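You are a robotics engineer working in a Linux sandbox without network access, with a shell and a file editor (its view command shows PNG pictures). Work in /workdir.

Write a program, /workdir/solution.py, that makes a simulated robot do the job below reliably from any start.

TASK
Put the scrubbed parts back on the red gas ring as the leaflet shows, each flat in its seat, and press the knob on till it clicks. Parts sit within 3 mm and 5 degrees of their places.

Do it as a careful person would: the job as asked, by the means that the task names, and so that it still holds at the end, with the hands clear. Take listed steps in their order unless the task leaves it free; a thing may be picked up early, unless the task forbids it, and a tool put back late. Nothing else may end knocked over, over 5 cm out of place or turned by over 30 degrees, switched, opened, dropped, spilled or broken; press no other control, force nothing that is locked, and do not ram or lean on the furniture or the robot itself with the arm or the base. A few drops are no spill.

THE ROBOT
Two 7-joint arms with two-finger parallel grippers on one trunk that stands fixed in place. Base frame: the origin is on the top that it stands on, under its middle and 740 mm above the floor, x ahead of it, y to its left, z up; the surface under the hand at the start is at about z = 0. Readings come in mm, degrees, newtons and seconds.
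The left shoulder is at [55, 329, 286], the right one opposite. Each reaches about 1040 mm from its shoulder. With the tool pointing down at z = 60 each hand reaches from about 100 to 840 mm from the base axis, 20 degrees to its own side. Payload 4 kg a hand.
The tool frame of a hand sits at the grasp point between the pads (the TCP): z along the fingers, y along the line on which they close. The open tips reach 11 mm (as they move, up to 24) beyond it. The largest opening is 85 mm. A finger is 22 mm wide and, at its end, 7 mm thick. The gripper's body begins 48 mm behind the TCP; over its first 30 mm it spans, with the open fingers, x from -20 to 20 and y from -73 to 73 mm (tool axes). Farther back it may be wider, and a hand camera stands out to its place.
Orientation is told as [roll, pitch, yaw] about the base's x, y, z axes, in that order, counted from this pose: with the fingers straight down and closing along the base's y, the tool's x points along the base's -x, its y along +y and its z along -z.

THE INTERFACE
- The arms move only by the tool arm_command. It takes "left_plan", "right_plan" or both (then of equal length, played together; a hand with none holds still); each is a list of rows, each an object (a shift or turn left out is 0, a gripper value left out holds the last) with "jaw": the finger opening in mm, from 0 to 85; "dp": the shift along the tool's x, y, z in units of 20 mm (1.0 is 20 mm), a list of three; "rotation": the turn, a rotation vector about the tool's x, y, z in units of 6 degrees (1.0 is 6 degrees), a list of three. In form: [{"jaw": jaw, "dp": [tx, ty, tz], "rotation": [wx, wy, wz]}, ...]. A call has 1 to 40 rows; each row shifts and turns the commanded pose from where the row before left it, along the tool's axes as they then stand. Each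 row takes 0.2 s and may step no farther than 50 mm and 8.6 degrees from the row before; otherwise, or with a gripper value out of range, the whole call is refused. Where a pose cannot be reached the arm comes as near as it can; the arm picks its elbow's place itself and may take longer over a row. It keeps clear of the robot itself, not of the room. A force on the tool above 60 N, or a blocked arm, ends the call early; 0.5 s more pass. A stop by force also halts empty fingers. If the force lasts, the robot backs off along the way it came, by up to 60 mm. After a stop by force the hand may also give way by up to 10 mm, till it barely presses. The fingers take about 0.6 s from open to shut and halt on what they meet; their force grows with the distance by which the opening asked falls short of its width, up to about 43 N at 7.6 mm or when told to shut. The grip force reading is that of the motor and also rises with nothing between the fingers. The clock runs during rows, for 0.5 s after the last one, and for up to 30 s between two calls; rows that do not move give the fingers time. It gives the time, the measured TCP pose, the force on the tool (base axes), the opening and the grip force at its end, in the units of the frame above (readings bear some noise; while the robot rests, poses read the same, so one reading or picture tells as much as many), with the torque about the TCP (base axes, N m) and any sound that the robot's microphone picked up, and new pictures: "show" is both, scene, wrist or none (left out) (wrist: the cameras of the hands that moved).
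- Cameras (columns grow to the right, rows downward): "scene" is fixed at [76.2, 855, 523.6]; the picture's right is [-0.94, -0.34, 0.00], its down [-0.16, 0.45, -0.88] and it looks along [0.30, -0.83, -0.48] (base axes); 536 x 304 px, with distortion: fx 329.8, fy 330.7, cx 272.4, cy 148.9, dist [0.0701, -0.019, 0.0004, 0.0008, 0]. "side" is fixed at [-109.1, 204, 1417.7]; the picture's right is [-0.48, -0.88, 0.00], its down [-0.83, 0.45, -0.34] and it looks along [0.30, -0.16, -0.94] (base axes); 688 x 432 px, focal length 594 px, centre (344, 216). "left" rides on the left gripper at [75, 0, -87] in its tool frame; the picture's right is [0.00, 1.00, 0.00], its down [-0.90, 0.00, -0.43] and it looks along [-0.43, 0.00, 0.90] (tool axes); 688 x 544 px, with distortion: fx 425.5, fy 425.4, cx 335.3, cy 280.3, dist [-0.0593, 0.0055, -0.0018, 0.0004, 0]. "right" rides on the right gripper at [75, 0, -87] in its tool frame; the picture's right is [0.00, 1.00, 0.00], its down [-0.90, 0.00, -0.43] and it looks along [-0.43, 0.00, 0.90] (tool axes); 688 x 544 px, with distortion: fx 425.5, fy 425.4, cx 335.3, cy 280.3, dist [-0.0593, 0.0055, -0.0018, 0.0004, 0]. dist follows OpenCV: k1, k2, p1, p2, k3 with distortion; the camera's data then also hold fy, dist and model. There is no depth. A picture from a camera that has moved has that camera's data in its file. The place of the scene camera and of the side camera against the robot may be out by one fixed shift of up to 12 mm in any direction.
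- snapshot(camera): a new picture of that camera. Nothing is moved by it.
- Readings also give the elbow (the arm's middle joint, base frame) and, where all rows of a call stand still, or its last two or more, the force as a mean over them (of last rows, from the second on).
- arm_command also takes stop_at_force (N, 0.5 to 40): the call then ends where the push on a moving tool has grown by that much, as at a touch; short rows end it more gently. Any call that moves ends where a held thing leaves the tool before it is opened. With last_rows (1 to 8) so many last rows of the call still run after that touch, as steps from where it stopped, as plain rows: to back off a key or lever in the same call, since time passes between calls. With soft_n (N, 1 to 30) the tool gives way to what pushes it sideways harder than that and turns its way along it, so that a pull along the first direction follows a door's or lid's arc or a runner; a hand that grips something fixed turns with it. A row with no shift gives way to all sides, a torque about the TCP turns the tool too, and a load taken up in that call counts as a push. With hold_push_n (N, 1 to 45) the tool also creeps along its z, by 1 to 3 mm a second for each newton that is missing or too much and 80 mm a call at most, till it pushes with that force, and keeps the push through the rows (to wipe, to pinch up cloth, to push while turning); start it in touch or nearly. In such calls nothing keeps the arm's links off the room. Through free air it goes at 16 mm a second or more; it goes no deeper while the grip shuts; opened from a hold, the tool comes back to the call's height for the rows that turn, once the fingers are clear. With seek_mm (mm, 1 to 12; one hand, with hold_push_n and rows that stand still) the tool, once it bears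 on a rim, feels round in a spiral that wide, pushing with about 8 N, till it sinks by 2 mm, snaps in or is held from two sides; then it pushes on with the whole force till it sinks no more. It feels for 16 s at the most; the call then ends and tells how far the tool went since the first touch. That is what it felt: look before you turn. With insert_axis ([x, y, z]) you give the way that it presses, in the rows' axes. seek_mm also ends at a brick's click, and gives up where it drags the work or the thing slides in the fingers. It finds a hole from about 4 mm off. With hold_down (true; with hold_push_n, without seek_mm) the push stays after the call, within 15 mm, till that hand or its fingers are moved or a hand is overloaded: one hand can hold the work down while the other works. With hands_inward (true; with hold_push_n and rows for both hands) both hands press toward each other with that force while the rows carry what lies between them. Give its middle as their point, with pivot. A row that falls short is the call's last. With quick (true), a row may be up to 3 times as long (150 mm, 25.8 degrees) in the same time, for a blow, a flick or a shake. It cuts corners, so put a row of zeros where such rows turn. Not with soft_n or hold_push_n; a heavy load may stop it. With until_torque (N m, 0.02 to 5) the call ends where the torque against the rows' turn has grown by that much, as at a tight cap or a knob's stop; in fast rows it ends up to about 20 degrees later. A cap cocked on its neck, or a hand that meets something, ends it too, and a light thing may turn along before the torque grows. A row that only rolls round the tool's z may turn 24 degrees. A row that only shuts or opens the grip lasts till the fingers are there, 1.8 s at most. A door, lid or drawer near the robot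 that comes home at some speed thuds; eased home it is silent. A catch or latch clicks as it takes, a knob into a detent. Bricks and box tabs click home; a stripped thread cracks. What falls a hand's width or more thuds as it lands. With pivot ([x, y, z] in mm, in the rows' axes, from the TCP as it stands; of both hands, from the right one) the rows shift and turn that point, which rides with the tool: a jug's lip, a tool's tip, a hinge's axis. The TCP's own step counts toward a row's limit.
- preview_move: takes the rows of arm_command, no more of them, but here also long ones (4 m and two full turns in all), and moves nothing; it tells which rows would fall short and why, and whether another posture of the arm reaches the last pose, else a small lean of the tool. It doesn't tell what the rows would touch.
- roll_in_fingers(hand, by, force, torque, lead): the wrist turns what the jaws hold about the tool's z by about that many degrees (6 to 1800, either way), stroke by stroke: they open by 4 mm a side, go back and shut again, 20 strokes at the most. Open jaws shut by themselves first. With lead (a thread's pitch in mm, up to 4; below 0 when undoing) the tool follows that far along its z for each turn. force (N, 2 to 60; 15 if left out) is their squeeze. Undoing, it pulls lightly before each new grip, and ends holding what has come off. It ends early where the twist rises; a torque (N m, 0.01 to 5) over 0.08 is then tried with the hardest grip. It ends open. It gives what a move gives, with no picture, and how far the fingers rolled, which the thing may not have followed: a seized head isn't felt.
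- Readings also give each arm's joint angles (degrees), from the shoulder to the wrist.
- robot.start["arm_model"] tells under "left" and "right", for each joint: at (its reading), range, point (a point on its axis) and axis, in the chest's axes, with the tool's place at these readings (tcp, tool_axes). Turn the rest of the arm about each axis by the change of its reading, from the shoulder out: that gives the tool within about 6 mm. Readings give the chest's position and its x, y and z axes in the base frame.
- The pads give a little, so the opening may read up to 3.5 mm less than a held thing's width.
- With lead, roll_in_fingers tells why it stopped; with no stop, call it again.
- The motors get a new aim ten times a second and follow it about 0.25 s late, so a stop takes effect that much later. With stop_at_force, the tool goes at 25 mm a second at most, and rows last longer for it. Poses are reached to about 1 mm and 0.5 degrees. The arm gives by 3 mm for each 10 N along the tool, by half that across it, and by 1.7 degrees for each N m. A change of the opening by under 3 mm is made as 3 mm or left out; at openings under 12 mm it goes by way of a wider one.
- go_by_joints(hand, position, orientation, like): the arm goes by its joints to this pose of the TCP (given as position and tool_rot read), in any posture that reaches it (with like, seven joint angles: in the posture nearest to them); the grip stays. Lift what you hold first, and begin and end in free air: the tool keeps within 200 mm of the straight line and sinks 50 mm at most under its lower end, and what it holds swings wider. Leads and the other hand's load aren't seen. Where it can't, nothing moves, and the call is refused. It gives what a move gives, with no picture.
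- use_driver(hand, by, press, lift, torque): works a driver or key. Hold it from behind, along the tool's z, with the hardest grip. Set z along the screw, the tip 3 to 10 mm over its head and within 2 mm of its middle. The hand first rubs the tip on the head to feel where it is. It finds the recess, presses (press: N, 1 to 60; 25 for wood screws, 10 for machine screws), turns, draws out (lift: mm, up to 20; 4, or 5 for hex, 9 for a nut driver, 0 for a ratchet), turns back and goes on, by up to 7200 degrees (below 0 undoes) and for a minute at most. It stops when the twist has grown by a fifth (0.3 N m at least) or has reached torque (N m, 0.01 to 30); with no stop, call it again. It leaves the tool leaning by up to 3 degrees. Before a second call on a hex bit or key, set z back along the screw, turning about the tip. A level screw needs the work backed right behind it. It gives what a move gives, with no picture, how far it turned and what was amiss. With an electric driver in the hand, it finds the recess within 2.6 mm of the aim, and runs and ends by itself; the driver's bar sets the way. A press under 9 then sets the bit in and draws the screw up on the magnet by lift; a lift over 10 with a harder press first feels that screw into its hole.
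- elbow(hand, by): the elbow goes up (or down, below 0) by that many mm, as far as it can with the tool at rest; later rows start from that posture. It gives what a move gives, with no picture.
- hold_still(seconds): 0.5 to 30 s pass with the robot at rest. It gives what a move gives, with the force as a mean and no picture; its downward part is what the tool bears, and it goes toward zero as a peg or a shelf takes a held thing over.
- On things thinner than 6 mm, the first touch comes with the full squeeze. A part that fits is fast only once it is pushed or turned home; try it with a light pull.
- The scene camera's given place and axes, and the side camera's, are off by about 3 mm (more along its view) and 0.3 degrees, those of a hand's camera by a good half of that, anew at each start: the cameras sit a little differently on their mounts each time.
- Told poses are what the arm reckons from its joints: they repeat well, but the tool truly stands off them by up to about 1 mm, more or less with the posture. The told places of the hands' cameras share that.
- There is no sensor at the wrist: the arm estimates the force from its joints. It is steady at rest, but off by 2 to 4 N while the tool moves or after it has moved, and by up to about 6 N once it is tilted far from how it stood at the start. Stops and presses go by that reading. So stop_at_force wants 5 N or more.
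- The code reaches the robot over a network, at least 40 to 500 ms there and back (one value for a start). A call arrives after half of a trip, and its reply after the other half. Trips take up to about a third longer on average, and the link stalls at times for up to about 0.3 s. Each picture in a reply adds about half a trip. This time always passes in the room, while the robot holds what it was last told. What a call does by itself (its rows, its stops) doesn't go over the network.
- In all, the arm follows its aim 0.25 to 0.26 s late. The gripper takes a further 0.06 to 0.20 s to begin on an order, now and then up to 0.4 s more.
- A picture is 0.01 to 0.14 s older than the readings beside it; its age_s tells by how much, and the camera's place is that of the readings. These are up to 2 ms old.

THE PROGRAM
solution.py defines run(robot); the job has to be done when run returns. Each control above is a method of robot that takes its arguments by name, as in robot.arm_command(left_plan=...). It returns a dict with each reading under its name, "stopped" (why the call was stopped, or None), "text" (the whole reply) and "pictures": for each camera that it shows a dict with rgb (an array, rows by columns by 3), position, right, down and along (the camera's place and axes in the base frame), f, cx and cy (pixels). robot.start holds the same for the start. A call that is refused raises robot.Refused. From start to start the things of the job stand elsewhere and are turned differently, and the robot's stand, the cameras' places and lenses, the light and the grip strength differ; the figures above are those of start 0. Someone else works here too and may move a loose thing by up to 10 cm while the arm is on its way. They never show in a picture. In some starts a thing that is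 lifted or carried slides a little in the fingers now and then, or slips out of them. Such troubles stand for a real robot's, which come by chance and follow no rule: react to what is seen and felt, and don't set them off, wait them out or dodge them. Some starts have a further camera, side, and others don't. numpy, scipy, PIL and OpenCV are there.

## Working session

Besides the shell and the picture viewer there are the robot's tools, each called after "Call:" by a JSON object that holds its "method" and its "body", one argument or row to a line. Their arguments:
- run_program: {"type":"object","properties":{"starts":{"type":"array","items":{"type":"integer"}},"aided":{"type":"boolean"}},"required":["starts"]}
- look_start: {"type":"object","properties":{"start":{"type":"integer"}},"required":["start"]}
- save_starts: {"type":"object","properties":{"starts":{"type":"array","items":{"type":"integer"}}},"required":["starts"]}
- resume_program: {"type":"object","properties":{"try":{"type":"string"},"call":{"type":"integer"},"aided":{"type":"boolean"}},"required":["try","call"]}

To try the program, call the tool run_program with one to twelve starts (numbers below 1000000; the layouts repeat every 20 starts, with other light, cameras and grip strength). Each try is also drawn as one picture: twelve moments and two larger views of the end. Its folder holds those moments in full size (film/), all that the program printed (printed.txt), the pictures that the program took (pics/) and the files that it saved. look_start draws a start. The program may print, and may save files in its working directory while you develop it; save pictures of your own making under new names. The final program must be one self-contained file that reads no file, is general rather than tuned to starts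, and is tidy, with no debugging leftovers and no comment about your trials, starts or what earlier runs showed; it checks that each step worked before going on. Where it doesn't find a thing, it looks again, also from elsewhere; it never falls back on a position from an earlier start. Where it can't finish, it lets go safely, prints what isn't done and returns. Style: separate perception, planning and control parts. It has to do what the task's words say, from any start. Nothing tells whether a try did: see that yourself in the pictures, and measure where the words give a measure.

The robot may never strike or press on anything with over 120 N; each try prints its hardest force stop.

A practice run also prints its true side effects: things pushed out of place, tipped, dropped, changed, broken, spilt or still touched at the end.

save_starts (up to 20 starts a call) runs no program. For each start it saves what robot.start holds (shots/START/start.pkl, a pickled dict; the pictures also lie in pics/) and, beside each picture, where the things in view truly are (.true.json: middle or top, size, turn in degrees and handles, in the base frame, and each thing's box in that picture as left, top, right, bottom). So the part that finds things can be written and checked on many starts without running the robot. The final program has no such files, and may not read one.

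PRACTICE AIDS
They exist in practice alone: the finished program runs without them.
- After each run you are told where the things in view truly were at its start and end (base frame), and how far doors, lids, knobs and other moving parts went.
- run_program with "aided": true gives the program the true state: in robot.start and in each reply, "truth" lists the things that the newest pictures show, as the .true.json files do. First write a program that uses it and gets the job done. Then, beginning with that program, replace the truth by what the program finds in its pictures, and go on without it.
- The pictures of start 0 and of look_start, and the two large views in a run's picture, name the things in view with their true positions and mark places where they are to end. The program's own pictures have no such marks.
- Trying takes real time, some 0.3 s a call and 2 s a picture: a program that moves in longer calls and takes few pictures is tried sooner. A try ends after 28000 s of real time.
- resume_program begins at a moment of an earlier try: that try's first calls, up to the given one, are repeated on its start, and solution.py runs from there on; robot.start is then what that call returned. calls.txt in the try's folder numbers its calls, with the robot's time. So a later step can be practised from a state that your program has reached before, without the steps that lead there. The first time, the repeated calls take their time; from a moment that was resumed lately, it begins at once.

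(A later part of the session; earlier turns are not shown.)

```bash
cd /workdir; ls; ls dev; wc -l dev/p[0-9]_*.py; cat dev/build.sh; cat dev/p0_*.py dev/p1_*.py
```

```text
__pycache__
dev
pics
runs
shots
solution.py
start0
base.py
build.sh
bundle.py
debug.py
e1.py
e2.py
e3.py
e4.py
ed.py
geo.py
joint.py
lib.py
mont.py
old8
p0_head.py
p1_solids.py
p2_models.py
p3_vision.py
p4_scene.py
p5_plan.py
p6_hand.py
p7_job.py
resume.py
t1.py
t10.py
t11.py
t12.py
t13.py
t14.py
t15.py
t16.py
t17.py
t18.py
t19.py
t2.py
t20.py
t21.py
t3.py
t4.py
t5.py
t6.py
t7.py
t8.py
t9.py
tomo.py
x1.py
x2.py
x3.py
   85 dev/p0_head.py
  104 dev/p1_solids.py
  128 dev/p2_models.py
  267 dev/p3_vision.py
  204 dev/p4_scene.py
  208 dev/p5_plan.py
  118 dev/p6_hand.py
  326 dev/p7_job.py
 1440 total
#!/bin/sh
cd /workdir/dev; cat p[0-9]_*.py debug.py $1 > ../solution.py; python3 -m py_compile ../solution.py
"""Reassemble the gas ring as its leaflet shows and press the knob on.

Lengths are in mm, angles in degrees, forces in N. A pose is a 4 x 4 matrix.
"""
from copy import copy
from dataclasses import dataclass, replace
from itertools import combinations, product

import cv2
import numpy as np
from scipy.ndimage import maximum_filter
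from scipy.optimize import least_squares
from scipy.spatial import cKDTree
from scipy.spatial.transform import Rotation

# ----------------------------------------------------------------------------------------------
# Poses
# ----------------------------------------------------------------------------------------------

UP = np.array([0.0, 0.0, 1.0])
FINGERS_DOWN = np.diag([-1.0, 1.0, -1.0])


def pose(position=(0, 0, 0), axes=np.eye(3)):
    result = np.eye(4)
    result[:3, :3], result[:3, 3] = axes, position
    return result


def turn(vector):
    return Rotation.from_rotvec(vector, degrees=True).as_matrix()


def turn_between(start, end):
    """Rotation vector, in the axes of the first pose, that leads to the second."""
    return Rotation.from_matrix(start[:3, :3].T @ end[:3, :3]).as_rotvec(degrees=True)


def upright(x, y, z, yaw=0.0):
    return pose((x, y, z), turn(UP * yaw))


def inverse(frame):
    return pose(-frame[:3, :3].T @ frame[:3, 3], frame[:3, :3].T)


def apply(frame, points):
    return np.asarray(points, float) @ frame[:3, :3].T + frame[:3, 3]


def shifted(frame, shift):
    return pose(frame[:3, 3] + shift, frame[:3, :3])


def gap_between(first, second):
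    return np.linalg.norm(first[:2, 3] - second[:2, 3])


def yaw_of(frame):
    return np.degrees(np.arctan2(frame[1, 0] - frame[0, 1], frame[0, 0] + frame[1, 1]))


def tilt_of(frame):
    return np.degrees(np.arccos(np.clip(frame[2, 2], -1, 1)))


def wrap(angle, period=360.0):
    return (angle + period / 2) % period - period / 2


def sine(angle):
    return np.sin(np.radians(angle))


def heading(angle):
    return np.stack([sine(90 - angle), sine(angle), np.zeros_like(angle)], axis=-1)


def unit(vectors):
    return vectors / np.maximum(np.linalg.norm(vectors, axis=-1, keepdims=True), 1e-9)


def tool_axes(roll, pitch, yaw):
    return Rotation.from_euler("xyz", [roll, pitch, yaw], degrees=True).as_matrix() @ FINGERS_DOWN


# ----------------------------------------------------------------------------------------------
# Solids: their edges, and the lines of sight that they block
# ----------------------------------------------------------------------------------------------

class Turned:
    """A solid of revolution. Its outline (radius, height) runs anticlockwise."""

    def __init__(self, outline, at=(0, 0), hidden=()):
        self.outline = np.array(outline, float)
        self.at = np.array([*at, 0.0])
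        self.hidden = hidden

    def edges(self, spacing):
        """Rows of point, tangent and the normals of the two faces that meet there."""
        sides = np.roll(self.outline, -1, axis=0) - self.outline
        normals = unit(np.stack([sides[:, 1], -sides[:, 0]], axis=1))
        rows = []
        for i, (radius, height) in enumerate(self.outline):
            if radius == 0 or i in self.hidden:
                continue
            count = max(20, int(2 * np.pi * radius / spacing))
            out = heading(np.arange(count) * 360 / count)
            faces = [out * n[0] + UP * n[1] for n in (normals[i - 1], normals[i])]
            rows.append(np.stack([self.at + out * radius + UP * height, np.cross(UP, out), *faces], axis=1))
        return np.concatenate(rows)

    def skin(self, spacing):
        rings = []
        for start, end in zip(self.outline, np.roll(self.outline, -1, axis=0)):
            for radius, height in np.linspace(start, end, 1 + int(np.linalg.norm(end - start) / spacing), endpoint=False):
                count = 1 + int(2 * np.pi * radius / spacing)
                rings.append(self.at + heading(np.arange(count) * 360 / count) * radius + UP * height)
        return np.concatenate(rings)

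    def blocks(self, eye, points):
        ray, eye = points - eye, eye - self.at
        (r0, z0), (dr, dz) = self.outline.T[:, :, None], (np.roll(self.outline, -1, axis=0) - self.outline).T[:, :, None]
        flat = dz == 0
        slope = dr / np.where(flat, 1, dz)
        start, growth = r0 + slope * (eye[2] - z0), slope * ray[:, 2]
        a = (ray[:, :2] ** 2).sum(1) - growth ** 2
        b = ray[:, :2] @ eye[:2] - start * growth
        c = eye[:2] @ eye[:2] - start ** 2
        with np.errstate(divide="ignore", invalid="ignore"):
            t = (z0 - eye[2]) / ray[:, 2]
            along = (np.hypot(eye[0] + t * ray[:, 0], eye[1] + t * ray[:, 1]) - r0) / dr
            hit = flat & (t > 0) & (t < 1) & (along >= 0) & (along <= 1)
            for sign in (-1, 1):
                t = (-b + sign * np.sqrt(b * b - a * c)) / a
                along = (eye[2] + t * ray[:, 2] - z0) / dz
                hit |= ~flat & (t > 0) & (t < 1) & (along >= 0) & (along <= 1)
        return hit.any(axis=0)


class Bar:
    """A box between two corners, turned about the z axis. Edges run along the axes named."""

    def __init__(self, low, high, yaw=0.0, along="xyz"):
        self.low, self.high = np.minimum(low, high).astype(float), np.maximum(low, high).astype(float)
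        self.axes = turn(UP * yaw)
        self.along = ["xyz".index(name) for name in along]

    def edges(self, spacing):
        rows, axis = [np.zeros((0, 4, 3))], np.eye(3)
        for i in self.along:
            j, k = (i + 1) % 3, (i + 2) % 3
            count = max(2, int((self.high[i] - self.low[i]) / spacing))
            for side_j, side_k in ((-1, -1), (-1, 1), (1, -1), (1, 1)):
                row = np.tile([np.zeros(3), axis[i], side_j * axis[j], side_k * axis[k]], (count, 1, 1))
                row[:, 0, i] = np.linspace(self.low[i], self.high[i], count + 2)[1:-1]
                row[:, 0, j] = self.high[j] if side_j > 0 else self.low[j]
                row[:, 0, k] = self.high[k] if side_k > 0 else self.low[k]
                rows.append(row)
        return np.concatenate(rows) @ self.axes.T

    def skin(self, spacing):
        grid = np.array(list(product(*(np.linspace(a, b, 2 + int((b - a) / spacing)) for a, b in zip(self.low, self.high)))))
        return grid[(grid[:, :2] == self.low[:2]).any(axis=1) | (grid == self.high).any(axis=1)] @ self.axes.T

    def blocks(self, eye, points):
        ray, eye = (points - eye) @ self.axes + 1e-9, eye @ self.axes
        near, far = (self.low - eye) / ray, (self.high - eye) / ray
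        return np.maximum(np.minimum(near, far).max(1), 0) < np.minimum(np.maximum(near, far).min(1), 1)


class Shape:
    """A rigid thing made of solids; its origin is under its middle."""

    def __init__(self, solids, spacing=3.0, crease=0.6):
        self.solids, self.crease = solids, crease
        self.points, self.tangents, *self.faces = np.concatenate([s.edges(spacing) for s in solids]).transpose(1, 0, 2)
        self.skin = np.concatenate([solid.skin(5.0) for solid in solids])

    def blocks(self, eye, points):
        return np.any([solid.blocks(eye, points) for solid in self.solids], axis=0)

    def edge_weights(self, eye):
        """1 for an edge on the outline as seen from eye, less for a crease, 0 for a hidden one."""
        sight = unit(eye - self.points)
        facing = sum((face * sight).sum(1) > 0 for face in self.faces)
        lifted = self.points + 0.15 * unit(self.faces[0] + self.faces[1]) + 0.5 * sight
        return np.choose(facing, [0.0, 1.0, self.crease]) * ~self.blocks(eye, lifted)
```

```bash
cd /workdir; cat dev/p7_*.py
```

```text
# ----------------------------------------------------------------------------------------------
# Control: the job
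# ----------------------------------------------------------------------------------------------

MOST_STEPS = 70
# Views: offset ahead, height of the camera, pitch, yaw
OVER_TRAY = ((50, 350, 10, 75), (-45, 350, 10, 105))
ROUND_RING = ((0, 360, 10, 0), (0, 290, -10, -15), (0, 260, 15, 30), (0, 270, -10, 55), (0, 350, 10, 100))
NUDGES = ((0, 0), (0, 0), (0.9, 0), (-0.9, 0), (0, 0.9), (0, -0.9))
SITES = [(x, y) for x in (240, 450) for y in (-480, -240, 0, 240, 480)]


class Stuck(Exception):
    """The job can't go on."""


class Job:
    def __init__(self, robot):
        self.hands = [Hand(robot, "right"), Hand(robot, "left")]
        self.scene = Scene()
        self.busy = self.hands[0]  # the hand that has the middle of the table
        self.holding = None        # the plan of the part that is in a hand
        self.handled = None        # the part that was handled last
        self.failures = []         # grips that didn't work out
        self.prepared = False
        self.checked = True        # nothing has happened that calls for a look at the seats

    def do(self):
        for _ in range(MOST_STEPS):
            try:
                if not self.step():
                    return
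            except Setback as setback:
                print(f"Setback: {setback}")
        raise Stuck("there were too many setbacks")

    def step(self):
        """Do what is needed next; False once all is done."""
        scene = self.scene
        to_do = [kind for kind in LEAFLET_ORDER if kind not in scene.seated]
        in_the_way = [kind for kind in LEAFLET_ORDER[LEAFLET_ORDER.index(to_do[0]) + 1:]
                      if kind is not KNOB and scene.is_on_ring(kind)] if to_do else []
        if not self.prepared:
            self.prepare()
        elif self.holding:
            self.set_down()
        elif self.handled in scene.missing():
            self.search(self.handled)
        elif not self.checked:
            self.inspect()
        elif not to_do:
            return False
        elif in_the_way:
            self.put_aside(in_the_way[-1])
        elif to_do[0] in scene.missing():
            self.search(to_do[0])
        else:
            self.install(to_do[0])
        return True

    def finish(self):
        """Let go, clear the hands and tell what isn't done."""
        undone = [kind.name for kind in LEAFLET_ORDER if kind not in self.scene.seated]
        print("Not done: " + ", ".join(undone) if undone else "All parts are seated and the knob has clicked on.")
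        for _ in range(4):
            try:
                if self.holding:
                    self.set_down()
            except Setback as setback:
                print(f"Setback: {setback}")
        self.busy.park()

    def call_on(self, hand):
        """Give the middle of the table to this hand, with its arm fit to work there."""
        if self.busy is not hand:
            self.busy.park()
        self.busy = hand
        if hand.is_wound:
            hand.unwind()

    # Looking

    def view_from(self, hand, tool):
        self.call_on(hand)
        hand.move(*hand.way_to(tool), jaw=85)
        return hand.look()

    def views_of(self, hand, centre, viewpoints):
        return [self.view_from(hand, viewpoint(centre + (ahead, 0, 0), height - centre[2], pitch, hand.side * yaw))
                for ahead, height, pitch, yaw in viewpoints]

    def views_round(self, hand, centre):
        return [self.view_from(hand, tool) for tool in viewpoints_round(hand, centre, 330 - centre[2])]

    def prepare(self):
        for hand in self.hands[::-1]:
            hand.unwind()
        self.find_ring()
        for hand in self.hands:
            self.calibrate(hand)
            self.survey(hand)
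        self.prepared = True

    def find_ring(self):
        for x, y, turned in ((350, 50, 24), (400, -80, 48), (400, 180, 48)):
            views = self.views_of(self.hands[0], np.array([x, y, PLATE]), [(0, 370, 10, 0)])
            if self.scene.find_ring(views[0], (x, y), range(-turned, turned + 1, 4)):
                return
        raise Stuck("the gas ring wasn't found")

    def calibrate(self, hand):
        views = self.views_of(hand, apply(self.scene.ring, (-14, 0, PLATE)), ROUND_RING)
        mount, ring, count = calibrate(views, self.scene.ring)
        if count < 3:
            hand.park()
            raise Setback("the gas ring isn't where it was")
        hand.mount, self.scene.ring = mount, upright(*ring[:2, 3], 0, yaw_of(ring))

    def survey(self, hand):
        """Find the tray on this hand's side and the parts in it."""
        centre = self.scene.ring[:3, 3] + (-15, hand.side * 320, 0)
        views = self.views_of(hand, centre, OVER_TRAY)
        self.scene.find_tray(views, centre)
        self.scene.find_upright(self.scene.missing(), views, centre, 210)

    def search(self, kind):
        """Look for a part where it was last seen, then all over the table; note what else has been moved."""
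        scene = self.scene
        last = scene.last_seen.get(kind, scene.ring[:3, 3])[:2]
        for x, y in [last, *sorted(SITES, key=lambda site: np.linalg.norm(site - last))]:
            centre = np.array([x, y, scene.floor_at((x, y, 0))])
            views = self.views_round(self.hands[int(y > scene.ring[1, 3])], centre)
            close = [other for other, place in scene.loose.items() if np.linalg.norm(place[:2, 3] - (x, y)) < 140]
            scene.find_upright([other for other in close if not scene.see_part(other, views)], views, centre, 180)
            scene.find_fallen(kind, views, centre, 130)
            if kind in scene.loose:
                return
        raise Stuck(f"the {kind.name} wasn't found")

    def inspect(self):
        views = self.views_round(self.busy, apply(self.scene.ring, (-25, 0, PLATE + 30)))
        if self.scene.see_ring(views).score < LIKELY:
            self.find_ring()
        else:
            self.scene.check_seats(views)
            self.checked = True

    def confirm(self, kind, view):
        """See that the part is still where it was, else look for it close by."""
        last = self.scene.loose[kind]
        if not self.scene.see_part(kind, [view]):
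            self.scene.forget(kind, last)
            if tilt_of(last) < 2:
                self.scene.find_upright([kind], [view], last[:3, 3], 120)
        if kind not in self.scene.loose or gap_between(self.scene.loose[kind], last) > 4:
            raise Setback(f"the {kind.name} isn't where it was")

    def measure_hold(self, plan, view):
        """Note how the part now lies in the fingers; False if it isn't seen there."""
        fit = self.scene.see_held(plan.kind, view, plan.part)
        if fit.score > LIKELY:
            plan.hold = inverse(plan.hand.tool) @ fit.place
        return fit.score > LIKELY

    def sight(self, plan, *way, **options):
        """Go on, then measure the held part and the gas ring in one picture. Gives the gas ring's pose."""
        view = plan.hand.look(*way, **options)
        if not (self.has_hold(plan) and self.measure_hold(plan, view)):
            raise Setback(f"the {plan.kind.name} isn't in the fingers as it should be")
        if best_goal(plan, self.scene, [(0, plan.goal)], AWKWARD)[0] is None:
            raise Setback(f"the {plan.kind.name} can't be seated as it is held")
        ring = self.scene.see_ring([view], [(plan.kind.shape, plan.part)])
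        if ring.score < LIKELY:
            raise Setback("the gas ring isn't where it was")
        return ring.place

    # Handling

    def install(self, kind):
        scene = self.scene
        plan = plan_pick(kind, scene, self.hands, self.failures, to_seat=True)
        if plan is None:
            return self.put_aside(kind)
        self.pick(plan)
        plan.hand.heard = ""
        self.lower(plan, self.sight(plan, *self.way_over(plan, kind.entry + 30), stride=25))
        if kind is KNOB:
            self.press(plan)
        self.release(plan)
        if kind not in scene.seated:
            raise Setback(f"the {kind.name} doesn't sit right")
        self.checked = kind is not KNOB

    def put_aside(self, kind):
        """Take a part in any way and stand it upright in a free place."""
        plan = plan_pick(kind, self.scene, self.hands, self.failures, to_seat=False)
        if plan is None:
            raise Stuck(f"the {kind.name} can't be gripped")
        self.pick(plan)
        if plan.by_underside:
            self.hand_over(plan)
        self.set_down()

    def has_hold(self, plan):
        return -3 < plan.hand.opening - plan.grip.width < 2.5

    def close_on(self, plan, tool):
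        """Feel the last way in to a grip and shut the fingers; back out if that fails."""
        hand = plan.hand
        out = backed(tool, (tool[:3, 3] - hand.tool[:3, 3]) @ tool[:3, 2] - 4)
        hand.feel(out, tool)
        if hand.is_at(tool, 3):
            hand.set_jaw(0)
            if self.has_hold(plan):
                return
            hand.set_jaw(plan.opening)
        hand.move(backed(out, 20), stride=10)
        self.failures.append((hand, tool))
        raise Setback(f"the fingers got no hold of the {plan.kind.name}")

    def pick(self, plan):
        kind, hand, scene = plan.kind, plan.hand, self.scene
        self.call_on(hand)
        self.handled, scene.loose[kind] = kind, scene.place_of(kind)
        scene.seated.pop(kind, None)
        scene.clicked &= kind is not KNOB
        tool = scene.loose[kind] @ plan.take
        top = scene.obstacles(None, tool[:3, 3], 130)[:, 2].max(initial=80)
        self.confirm(kind, hand.look(*hand.way_to(backed(tool, (tool[2, 3] - top - 50) / tool[2, 2])), jaw=plan.opening))
        self.confirm(kind, hand.look(backed(scene.loose[kind] @ plan.take, (plan.depth + 12) / abs(plan.take[2, 2])), stride=25))
        place = scene.loose[kind]
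        scene.forget(kind, place)
        self.checked = False
        self.close_on(plan, place @ plan.take)
        self.holding = plan

    def way_over(self, plan, gap):
        """The way to hold a part this far over its goal, passing just clear of all between."""
        hand, hover = plan.hand, plan.tool_over(self.scene.ring, UP * gap)
        stops = np.linspace(plan.part[:3, 3], (hover @ plan.hold)[:3, 3], 6)
        top = max(self.scene.obstacles(plan.kind, stop, plan.kind.radius + 60)[:, 2].max(initial=0) for stop in stops)
        hang = max(tool[2, 3] - apply(tool @ plan.hold, plan.kind.shape.skin)[:, 2].min() for tool in (hand.tool, hover))
        return hand.way_to(hover, max(top + 28 + hang, hover[2, 3]))

    def lower(self, plan, ring):
        """Ease a part into its seat; lift it and try again, a little aside, while it lands on a rim."""
        kind, hand = plan.kind, plan.hand
        aim = self.scene.play_of(kind.host) / 2
        for x, y in NUDGES:
            ring = self.sight(plan, *(plan.tool_over(ring, aim + UP * (kind.entry + gap)) for gap in (9, 3)), stride=10)
            hand.feel(*(plan.tool_over(ring, aim + (x, y, height)) for height in (kind.entry + 1.5, -1.5)), stride=2)
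            if kind is KNOB and plan.part[2, 3] > PLATE + 6:
                hand.move(rest=5, hold_push_n=10, seek_mm=2.5)
            ring = self.sight(plan)
            if (misfit(kind, inverse(ring) @ plan.part) < (1.7, 6 if kind is KNOB else 2.3, 2.5)).all():
                return
        raise Setback(f"the {kind.name} won't go into its seat")

    def press(self, plan):
        hand = plan.hand
        for force in (30, 40):
            hand.move(shifted(hand.tool, -UP * 24), stride=2, stop_at_force=force)
            self.scene.clicked = "snap" in hand.heard or "click" in hand.heard
            if self.scene.clicked:
                return
        raise Setback("the knob didn't click")

    def release(self, plan):
        """Let go, rise and see how the part was left."""
        hand, place = plan.hand, plan.part
        self.scene.forget(plan.kind, place)
        hand.set_jaw(plan.grip.width + 4)
        self.holding = None
        clear = shifted(hand.tool, UP * (plan.depth + 8))
        hand.go(clear, stride=5)
        self.scene.check_part(plan.kind, place, [hand.look(shifted(clear, UP * 30), jaw=85)])

    def set_down(self):
        """Stand the held part in a free place, if it is still in the fingers."""
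        plan, hand = self.holding, self.holding.hand
        hand.move(rest=2)
        if hand.opening < 2:
            self.scene.forget(plan.kind, plan.part)
            self.holding = None
            return
        self.call_on(hand)
        for _ in range(2):
            goal, _ = best_goal(plan, self.scene, free_places(plan, self.scene))
            if goal is not None:
                plan.goal = goal
                self.measure_hold(plan, hand.look(*self.way_over(plan, 40), stride=25))
        hand.feel(at_height(hand.tool, 0))
        self.release(plan)

    def hand_over(self, first):
        """Give a part that is held by its underside to the other hand, which takes it by its top."""
        giver, taker = first.hand, self.hands[first.hand is self.hands[0]]
        if not self.measure_hold(first, giver.look(*giver.way_to(giver.post(250, 45), 240), stride=25)):
            raise Setback(f"the {first.kind.name} isn't in the fingers as it should be")
        if taker.is_wound:
            taker.unwind()
        offer, take, second = plan_handover(first, taker)
        try:
            giver.go(offer, stride=20)
            taker.go(taker.post(300), backed(take, 110), backed(take, second.depth + 15), stride=20, jaw=second.opening)
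            self.close_on(second, take)
        except Setback:
            taker.move(backed(taker.tool, 60), taker.post(500))
            giver.move(giver.post(250, 45), stride=20)
            raise
        giver.set_jaw(first.opening)
        self.holding, self.busy = second, taker
        giver.move(backed(offer, first.depth + 15), stride=5)
        giver.move(backed(offer, 110), giver.post(500))
        taker.go(taker.post(200), stride=20)


def run(robot):
    job = Job(robot)
    try:
        job.do()
    except (Stuck, robot.Refused) as reason:
        print(f"Stopped: {reason}")
    finally:
        job.finish()
```

```bash
cd /workdir; cat dev/p2_*.py dev/p3_*.py
```

```text
# ----------------------------------------------------------------------------------------------
# What the things look like and where they belong (gas ring axes: x to its back, z up)
# ----------------------------------------------------------------------------------------------

QUARTERS = (0, 90, 180, 270)
CORNERS = [(x, y) for x in (-78, 78) for y in (-78, 78)]
TRAY_FLOOR = 4.0
PLATE = 62.0
SPINDLE = (-130.0, 0.0)


def on_plate(outline, **options):
    return Turned([(radius, PLATE + height) for radius, height in outline], **options)


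GAS_RING = Shape([
    Bar((-162.9, -126.4, 0), (119.5, 126.4, PLATE - 1.2), along=""),
    Bar((-162.9, -126.4, PLATE - 1.2), (119.5, 126.4, PLATE - 0.2), along="xy"),
    on_plate([(14, 0), (34, 0), (34, 15), (31, 18), (15.2, 18), (14, 15.8)], hidden=(0, 1)),
    on_plate([(0, 0), (3.9, 0), (3.9, 11.8), (2.7, 13), (0, 13)], at=SPINDLE),
    *[on_plate([(7.1, 0), (10.5, 0), (10.5, 5), (8.3, 5), (7.1, 2.7)], at=c, hidden=(0,)) for c in CORNERS],
], crease=0.8)

TRAY_REACH = (180, 135)
TRAY = Shape([
    *[Bar((-168, 132, 13), (168, 135, 14), yaw, "x") for yaw in (0, 180)],
    *[Bar((177, -123, 13), (180, 123, 14), yaw, "y") for yaw in (0, 180)],
    *[Bar((168, side * 123, 13), (180, side * 135, 14), yaw, "") for yaw in (0, 180) for side in (-1, 1)],
], spacing=8)
BASE_STAND = Shape([Turned([(15, 0), (20, 0), (20, 14), (15, 14)])])


@dataclass(frozen=True)
class Grip:
    spots: tuple     # from the part's middle to the grip's: (away from the camera, along the closing line)
    width: float
    floor: float     # the fingertips stay above this height on the part
    lean: int        # the most that the tool may be pitched in a sound grip
    step: float = 5  # the tool may be turned on the part in steps of this many degrees


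def by_wall(radius, width, floor, lean):
    return Grip(((0, -radius), (0, radius)), width, floor, lean)


def by_middle(width, floor, lean):
    return Grip(((0, 0),), width, floor, lean)


@dataclass(frozen=True, eq=False)
class Kind:
    name: str
    shape: Shape
    colour: str
    seat: tuple           # where its origin belongs on the gas ring
    entry: float          # how far above its seat it first meets what guides it
    grip: Grip
    under: Grip = None    # its grip when it lies upside down, if that is another one
    host: "Kind" = None   # the part that it sits on, if not the gas ring itself
    square: bool = False  # it fits four ways round, not any way

    @property
    def radius(self):
        return np.linalg.norm(self.shape.skin[:, :2], axis=1).max()

    @property
    def height(self):
        return self.shape.skin[:, 2].max()


DISH = Kind("drip dish", Shape([
    Turned([(34.9, 0), (80, 0), (80, 12), (84, 12), (84, 14), (76, 14), (76, 1.6), (34.9, 1.6)], hidden=(1, 2, 6))], spacing=4),
    "steel", (0, 0, PLATE), 18, by_wall(79.6, 8.5, 4.0, 25), under=by_wall(56.5, 47, 4.0, 15))
BASE = Kind("burner base", Shape([
    Turned([(0, 0), (13, 0), (13, 14), (46, 14), (46, 19), (32, 19), (32, 21.7), (30.7, 23), (29, 23), (29, 19),
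            (15, 19), (15, 36), (10, 36), (8.9, 34.5), (8.9, 22), (0, 22)], hidden=(2, 5, 14))]),
    "steel", (0, 0, PLATE + 4), 14, by_middle(30, 24.5, 30), under=by_middle(26, 24.0, 30))
LARGE_CROWN = Kind("large crown", Shape([
    Turned([(33, 0), (47, 0), (47, 14), (36, 14), (36, 16.8), (34.8, 18), (33, 18)], hidden=(3,))]),
    "brass", (0, 0, PLATE + 23), 4, by_wall(39, 16, 5.0, 20), host=BASE)
COVER = Kind("cover ring", Shape([
    Turned([(37, 0), (49, 0), (49, 7), (46, 10), (32, 10), (32, 4.5), (37, 4.5)], hidden=(6,))], crease=0.3),
    "black", (0, 0, PLATE + 37), 4, by_wall(39.5, 18.5, 0.7, 0), host=LARGE_CROWN)
SMALL_CROWN = Kind("small crown", Shape([
    Turned([(0, 0), (8, 0), (8, 10), (17, 10), (17, 21), (11, 21), (11, 23.7), (9.7, 25), (0, 25)], hidden=(2,))], spacing=2),
    "brass", (0, 0, PLATE + 30), 10, by_middle(34, 14.5, 15), host=BASE)
CAP = Kind("burner cap", Shape([
    Turned([(12, 0), (19.5, 0), (19.5, 8), (17.5, 10), (0, 10), (0, 4.5), (12, 4.5)], hidden=(6,))], spacing=2, crease=0.3),
    "black", (0, 0, PLATE + 51), 4, by_middle(39, 1.0, 15), host=SMALL_CROWN)
SUPPORT = Kind("pan support", Shape([
    *[Bar((74.3, -75, 31.2), (81.7, 75, 37), yaw, "y") for yaw in QUARTERS],
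    *[Bar((36.3, -3.7, 65.3), (81.3, 3.7, 75.7), yaw, "xy") for yaw in QUARTERS],
    *[Bar((74.3, -3.7, 37), (81.3, 3.7, 66), yaw, "z") for yaw in QUARTERS],
    *[Turned([(0, 1.3), (5.9, 1.3), (5.9, 34), (0, 34)], at=c, hidden=(2,)) for c in CORNERS]], spacing=4, crease=0.1),
    "black", (0, 0, PLATE), 5, Grip(((47, 0),), 7.5, 56.0, 20, step=90), square=True)
TRIVET = Kind("pot trivet", Shape([
    Turned([(44.9, 6), (53, 6), (53, 16), (44.9, 16)]),
    *[Bar((20, -1.5, 7.7), (45, 1.5, 16), yaw + 45, "x") for yaw in QUARTERS],
    *[Bar((45.8, side * 6.3, 0), (51.8, side * 8.7, 6), yaw, "xz") for yaw in QUARTERS for side in (-1, 1)]], spacing=2.5),
    "steel", (0, 0, PLATE + 70), 6, by_wall(48.3, 9, 7.0, 15), host=SUPPORT, square=True)
KNOB = Kind("control knob", Shape([
    Turned([(0, 0), (17.9, 0), (17.9, 17), (15, 20), (0, 20)])], spacing=2, crease=0.3),
    "black", (*SPINDLE, PLATE), 13, by_middle(36, 6.0, 20))

LEAFLET_ORDER = (DISH, BASE, LARGE_CROWN, COVER, SMALL_CROWN, CAP, SUPPORT, TRIVET, KNOB)

CAMERA_IN_TOOL = pose((75, 0, -87), np.array([(0, 1, 0), (-0.9035, 0, -0.4286), (-0.4286, 0, 0.9035)]).T)
HOUSINGS = [Bar((20, -24, -130), (100, 24, -80)), Bar((-65, -45, -130), (45, 45, -72))]
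PAD_HALF_WIDTH = 11.0
UPPER_ARM, FOREARM, WRIST_TO_TCP = 421.0, 314.0, 310.0


def fingertip(opening):
    """How far the fingertips reach beyond the TCP; they swing on links."""
    return np.sqrt(57.5 ** 2 - (opening / 2 - 5.5) ** 2) - 33.2


def gripper_bars(opening):
    """Pads, fingers, links and body of the gripper, in the tool's axes."""
    half, tip = opening / 2, fingertip(opening)
    bars = [Bar((-20, -73, -80), (20, 73, -48))]
    for side in (-1, 1):
        bars += [Bar((-PAD_HALF_WIDTH, side * half, tip - 38), (PAD_HALF_WIDTH, side * (half + 7.5), tip)),
                 Bar((-8, side * (half + 7), tip - 40), (8, side * (half + 12), tip - 10)),
                 Bar((-14, side * (half + 2), tip - 62), (14, side * (half + 29), tip - 32)),
                 Bar((-14, side * (half + 20), tip - 75), (14, side * (half + 45), tip - 46))]
    return bars

# ----------------------------------------------------------------------------------------------
# Perception: fitting the edges of a shape to pictures
# ----------------------------------------------------------------------------------------------

SECTORS = 6  # classes of the directions of edges


class View:
    """One picture of a hand camera, with the hand as it stood."""

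    def __init__(self, picture, tool, opening, mount):
        axes = np.column_stack([picture["right"], picture["down"], picture["along"]])
        self.told = pose(picture["position"], Rotation.from_matrix(axes).as_matrix())
        self.camera = self.told @ mount
        self.tool, self.gripper = tool, gripper_bars(opening)
        self.focal = float(picture["f"]), float(picture.get("fy", picture["f"]))
        self.centre = float(picture["cx"]), float(picture["cy"])
        self.lens = [float(term) for term in picture.get("dist", np.zeros(5))]
        self.rgb = cv2.GaussianBlur(picture["rgb"].astype(np.float32), (0, 0), 0.7)
        mix = np.array([(0.33, 0.34, 0.33), (0.35, 0, -0.35), (-0.2, 0.4, -0.2)], np.float32)
        self.channels = self.rgb @ mix.T
        slopes = np.linalg.norm(np.diff(self.channels[:320], axis=1), axis=2)
        self.faint = 0.9 * np.median(slopes) + 0.004 * np.median(self.channels[:320, :, 0])
        self.blank = np.zeros(self.rgb.shape[:2], np.uint8)
        self._grain = {}

    def without(self, bodies):
        """The same view with those edges blanked out that these things account for."""
        view = copy(self)
        view.blank, view._grain = self.blank.copy(), {}
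        for body in bodies:
            points, tangents, _ = self.edges_of(*body, [other for other in bodies if other is not body])
            if len(points):
                borne = self.edges_across(self.project(points), self.normals(points, tangents), 2)[1].max(axis=1) > 0.3
                strokes = np.stack([self.project(points + step * tangents) for step in (-3, 3)], axis=1)
                cv2.polylines(view.blank, list(np.rint(strokes[borne]).astype(np.int32)), False, 1, thickness=4)
        return view

    def project(self, points):
        return self.pixels_of(*apply(inverse(self.camera), points).T)

    def pixels_of(self, right, down, depth):
        """Where points given in the camera's axes appear."""
        x, y = (np.clip(offset / np.maximum(depth, 1), -2, 2) for offset in (right, down))
        (k1, k2, p1, p2, k3), (fx, fy), (cx, cy) = self.lens, self.focal, self.centre
        r2 = x * x + y * y
        gain = 1 + r2 * (k1 + r2 * (k2 + r2 * k3)) + 2 * (p1 * y + p2 * x)
        return np.stack([(x * gain + p2 * r2) * fx + cx, (y * gain + p1 * r2) * fy + cy], axis=-1)

    def shows(self, points, others=()):
        """Which points are in the picture and hidden neither by the fingers nor by other things."""
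        pixels, eye = self.project(points), self.camera[:3, 3]
        seen = ((pixels > 5) & (pixels < np.array(self.rgb.shape[1::-1]) - 6)).all(axis=1)
        seen[seen] = self.blank[tuple(np.rint(pixels[seen]).astype(int).T[::-1])] == 0
        lifted = points + 1.5 * unit(eye - points)
        to_tool = inverse(self.tool)
        for bar in self.gripper:
            for dx, dy in ((-1, -1), (1, 1), (-1, 1), (1, -1)):
                seen &= ~bar.blocks(apply(to_tool, eye), apply(to_tool, points) + (dx, dy, 0))
        for shape, place in others:
            seen &= ~shape.blocks(apply(inverse(place), eye), apply(inverse(place), lifted))
        return seen

    def edges_of(self, shape, place, others=()):
        """Visible edge points of a shape: place, direction and weight of each."""
        weights = shape.edge_weights(apply(inverse(place), self.camera[:3, 3]))
        index = np.flatnonzero(weights)
        index = index[self.shows(apply(place, shape.points[index]), others)]
        return apply(place, shape.points[index]), shape.tangents[index] @ place[:3, :3].T, weights[index]

    def tint(self, shape, place, others):
        """How yellow and how bright a shape looks, against the picture at large; None if it is out of sight."""
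        eye = apply(inverse(place), self.camera[:3, 3])
        points = apply(place, shape.skin[~shape.blocks(eye, shape.skin + 0.5 * unit(eye - shape.skin))])
        points = points[self.shows(points, others)]
        if len(points) < 10:
            return None
        colour = np.median(sample(self.rgb, self.project(points)[None])[0], axis=0)
        red, _, blue = (colour + 1) / (np.median(self.rgb[:320:4, ::4], axis=(0, 1)) + 1)
        return (red - blue) / (red + blue), colour.mean() / np.percentile(self.channels[::4, ::4, 0], 90)

    def normals(self, points, tangents):
        along = unit(self.project(points + 0.1 * tangents) - self.project(points))
        return np.stack([-along[..., 1], along[..., 0]], axis=-1)

    def edges_across(self, pixels, normals, span):
        """Along each normal: the offsets at which the picture has edges, and how clear they are."""
        steps = np.arange(-span - 2, span + 3)
        tangents = np.stack([normals[:, 1], -normals[:, 0]], axis=1)
        line = pixels[:, None] + steps[:, None] * normals[:, None]
        colour = np.mean([sample(self.channels, line + k * tangents[:, None]) for k in (-1.5, 0, 1.5)], axis=0)
        slope = np.linalg.norm(colour[:, 2:] - colour[:, :-2], axis=2) / 2
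        before, here, after = slope[:, :-2], slope[:, 1:-1], slope[:, 2:]
        peak = (here > before) & (here >= after)
        offsets = steps[2:-2] + peak * 0.5 * (before - after) / np.minimum(before - 2 * here + after, -1e-6)
        return offsets, peak * here ** 2 / (here ** 2 + (2 * self.faint) ** 2)

    def grain(self, blur):
        """Edge direction at each pixel, as a vector at twice its angle that is 1 long on clear edges."""
        if blur not in self._grain:
            smooth = cv2.GaussianBlur(self.channels, (0, 0), 1.0)
            gy, gx = np.gradient(smooth, axis=(0, 1))
            xx, yy, xy = (gx * gx).sum(2), (gy * gy).sum(2), (gx * gy).sum(2)
            field = np.dstack([xx - yy, 2 * xy]) / (xx + yy + np.float32(2.5 * self.faint) ** 2)[..., None]
            self._grain[blur] = cv2.GaussianBlur(field * (1 - self.blank[..., None]), (0, 0), blur)
        return self._grain[blur]


def sample(image, pixels):
    return cv2.remap(image, pixels.astype(np.float32), None, cv2.INTER_LINEAR)


def sector_of(normals):
    return (np.arctan2(normals[:, 1], normals[:, 0]) / np.pi * SECTORS // 1).astype(int) % SECTORS


@dataclass
class Fit:
    place: np.ndarray
    score: float          # share of the visible edges that the pictures bear out
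    proof: float          # the same, but each picture and each direction of edge counts alike
    merit: float          # how much of the pictures it explains, less what it leaves unproved
    information: np.ndarray


def moved(place, step):
    """A pose shifted by step[:3] and turned about its own origin by step[3:], in the base's axes."""
    return pose(place[:3, 3] + step[:3], turn(step[3:]) @ place[:3, :3])


def step_between(start, end):
    spin = Rotation.from_matrix(end[:3, :3] @ start[:3, :3].T).as_rotvec(degrees=True)
    return np.concatenate([end[:3, 3] - start[:3, 3], spin])


class EdgeMatch:
    """Picture edges near the edges of a posed shape, and how these move with the pose."""

    def __init__(self, bodies, pivot, views, others, span):
        rows = []
        for number, view in enumerate(views):
            for body in bodies:
                points, tangents, weights = view.edges_of(*body, [*others, *(b for b in bodies if b is not body)])
                if len(points) == 0:
                    continue
                pixels, normals = view.project(points), view.normals(points, tangents)
                pull = np.stack([((view.project(points + 0.1 * axis) - pixels) * normals).sum(1) * 10
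                                 for axis in np.eye(3)], axis=1)
                slopes = np.hstack([pull, np.radians(np.cross(points - pivot, pull))])
                rows.append((slopes, weights, number * SECTORS + sector_of(normals), *view.edges_across(pixels, normals, span)))
        rows = rows or [(np.zeros((1, 6)), np.zeros(1), np.zeros(1, int), np.zeros((1, 1)), np.zeros((1, 1)))]
        self.slopes, self.weights, self.groups, self.offsets, self.clarity = map(np.concatenate, zip(*rows))
        self.span = span

    def nearest(self, step, width):
        """For each edge point after the step: the way to the best picture edge, and its worth."""
        gaps = self.offsets - (self.slopes @ step)[:, None]
        worth = self.clarity * np.exp(-0.5 * (gaps / width) ** 2)
        best = np.arange(len(gaps)), worth.argmax(axis=1)
        return gaps[best], worth[best]

    def best_step(self, spread, prior_step, prior, width):
        """Random search, drawing in on its best steps."""
        grid = np.arange(-self.span, self.span + 0.25, 0.5)
        keep = slice(None, None, 1 + len(self.weights) // 400)
        table = np.stack([(self.clarity[keep] * np.exp(-0.5 * ((self.offsets[keep] - g) / width) ** 2)).max(axis=1)
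                          for g in grid], axis=1)
        weights = self.weights[keep] * keep.step
        rng, rows = np.random.default_rng(0), np.arange(len(table))
        steps = np.vstack([np.zeros(6), rng.normal(size=(2500, 6)) * spread])
        for shrink in (0.4, 0.25, 0.15, 0.08, 0):
            cells = np.clip(np.rint((steps @ self.slopes[keep].T + self.span) * 2), 0, len(grid) - 1).astype(int)
            gain = table[rows, cells] @ weights - 0.5 * (((steps - prior_step) / prior) ** 2).sum(axis=1)
            best = steps[np.argsort(-gain)[:25]]
            steps = np.vstack([best, np.repeat(best, 30, axis=0) + rng.normal(size=(750, 6)) * spread * shrink])
        return best[0]

    def settle(self, step, prior_step, prior, widths):
        """Robust least squares from the given step on."""
        for width in widths:
            gaps, worth = self.nearest(step, width)
            weighted = self.slopes.T * (worth * self.weights)
            information = weighted @ self.slopes
            step = step + np.linalg.solve(information + np.diag(prior ** -2), weighted @ gaps + (prior_step - step) / prior ** 2)
        return step, information


def fit_shape(shape, guess, spread, views, others=(), riders=()):
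    """The pose near guess that suits the views best.

    spread: how far off the guess may be (shift, then turn, in the base's axes).
    others: (shape, pose) of things that may hide it. riders: (shape, pose on it) of things that move with it.
    """
    spread = np.maximum(np.array(spread, float), 1e-3)
    scale = max(view.focal[0] / np.linalg.norm(view.camera[:3, 3] - guess[:3, 3]) for view in views)
    wander = np.hypot(spread[:3].max(), np.radians(spread[3:].max()) * np.abs(shape.points).max())
    place = guess
    for share in (1.0, 0.35, 0.0):
        bodies = [(shape, place), *((rider, place @ on) for rider, on in riders)]
        match = EdgeMatch(bodies, place[:3, 3], views, others, int(np.clip(2.2 * share * wander * scale, 4, 36)))
        home, step = step_between(place, guess), np.zeros(6)
        if share:
            step = match.best_step(spread * share, home, spread, max(1.0, 0.12 * share * wander * scale))
        step, information = match.settle(step, home, spread, (1.5, 1.2, 1.0, 0.8, 0.8, 0.8))
        place = moved(place, step)
    borne, seen = (np.bincount(match.groups, weights, len(views) * SECTORS)
                   for weights in (match.nearest(step, 0.9)[1] * match.weights, match.weights))
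    return Fit(place, borne.sum() / max(seen.sum(), 20.0), np.mean((borne + 0.4) / (seen + 2)),
               borne.sum() - 0.35 * seen.sum(), information)


def votes_for(shape, view, attitude, spots, blur):
    """How well the picture's edges suit a posed shape when it is shifted to each of some close spots."""
    layout, spots = spots.shape[:-1], spots.reshape(-1, 3)
    middle = spots.mean(axis=0)
    chosen = np.flatnonzero(shape.edge_weights(apply(inverse(attitude), view.camera[:3, 3] - middle)) > 0.35)
    chosen = chosen[np.linspace(0, len(chosen) - 1, 70).astype(int)]
    points = apply(attitude, shape.points[chosen])
    normals = view.normals(points + middle, shape.tangents[chosen] @ attitude[:3, :3].T)
    (nx, ny), sectors = normals.T, sector_of(normals)
    weights = 1 / (np.bincount(sectors)[sectors] + 4.0)
    origins, arms = apply(inverse(view.camera), spots).T, (points @ view.camera[:3, :3]).T
    field = sample(view.grain(blur), view.pixels_of(*(np.float32(origins[:, :, None]) + np.float32(arms[:, None]))))
    return ((field[..., 0] * (nx * nx - ny * ny) + field[..., 1] * 2 * nx * ny) @ weights / weights.sum()).reshape(layout)


def scan(shape, views, centre, reach, attitudes, heights=(0.0,), count=4, pitch=4.0, blur=1.5):
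    """The likeliest poses of a shape within reach of centre: one of the attitudes, raised by one of the heights.

    Heights that are close share one count of votes, which is carried along the lines of sight.
    """
    ticks, heights = np.arange(-reach, reach + pitch / 2, pitch), np.array(heights)
    spots = np.dstack([*np.meshgrid(centre[0] + ticks, centre[1] + ticks), np.zeros((len(ticks),) * 2)])
    strips = np.array_split(np.arange(len(ticks)), max(1, round(reach / 50)))
    layers = np.array_split(np.arange(len(heights)), 1 + np.ptp(heights) // 20)
    votes = np.zeros((len(attitudes), len(heights), len(ticks), len(ticks)), np.float32)
    for view, (index, attitude), layer in product(views, enumerate(attitudes), layers):
        level, eye = heights[layer].mean(), view.camera[:3, 3]
        tally = np.block([[votes_for(shape, view, shifted(attitude, UP * level), spots[np.ix_(rows, columns)], blur)
                           for columns in strips] for rows in strips])
        drop = eye[2] - apply(attitude, shape.points.mean(axis=0))[2]
        for i in layer:
            seen_at = eye[:2] + (spots[..., :2] - eye[:2]) * (drop - level) / (drop - heights[i])
            votes[index, i] += sample(tally, (seen_at - spots[0, 0, :2]) / pitch)
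    best, which = votes.max(axis=0), votes.argmax(axis=0)
    peaks = sorted(zip(*np.nonzero(best == maximum_filter(best, size=5))), key=lambda cell: -best[cell])
    return [shifted(attitudes[which[cell]], spots[cell[1:]] + UP * heights[cell[0]]) for cell in peaks[:count]]


def calibrate(views, guess):
    """How a camera truly sits on its hand, from its views of the gas ring; and where that stands."""
    fits = [(view, fit_shape(GAS_RING, guess, (4, 4, 2.5, 0.4, 0.4, 1), [view])) for view in views]
    fits = [(view, fit) for view, fit in fits if fit.score > 0.4]
    slack = np.diag(np.array([0.5, 0.5, 0.5, 0.08, 0.08, 0.08]) ** 2)
    scales = [np.linalg.cholesky(np.linalg.inv(np.linalg.inv(fit.information + 1e-3 * np.eye(6)) + slack)).T for _, fit in fits]
    prior = np.array([2, 2, 2, 0.25, 0.25, 0.25, 50, 50, 0.6, 0.1, 0.1, 20])

    def misfit(steps):
        mount, ring = moved(np.eye(4), steps[:6]), moved(guess, steps[6:])
        gaps = [scale @ step_between(view.camera @ inverse(view.told @ mount) @ ring, fit.place)
                for (view, fit), scale in zip(fits, scales)]
        return np.concatenate([*gaps, steps / prior])

    steps = least_squares(misfit, np.zeros(12), loss="soft_l1", f_scale=2).x
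    return moved(np.eye(4), steps[:6]), moved(guess, steps[6:]), len(fits)
```

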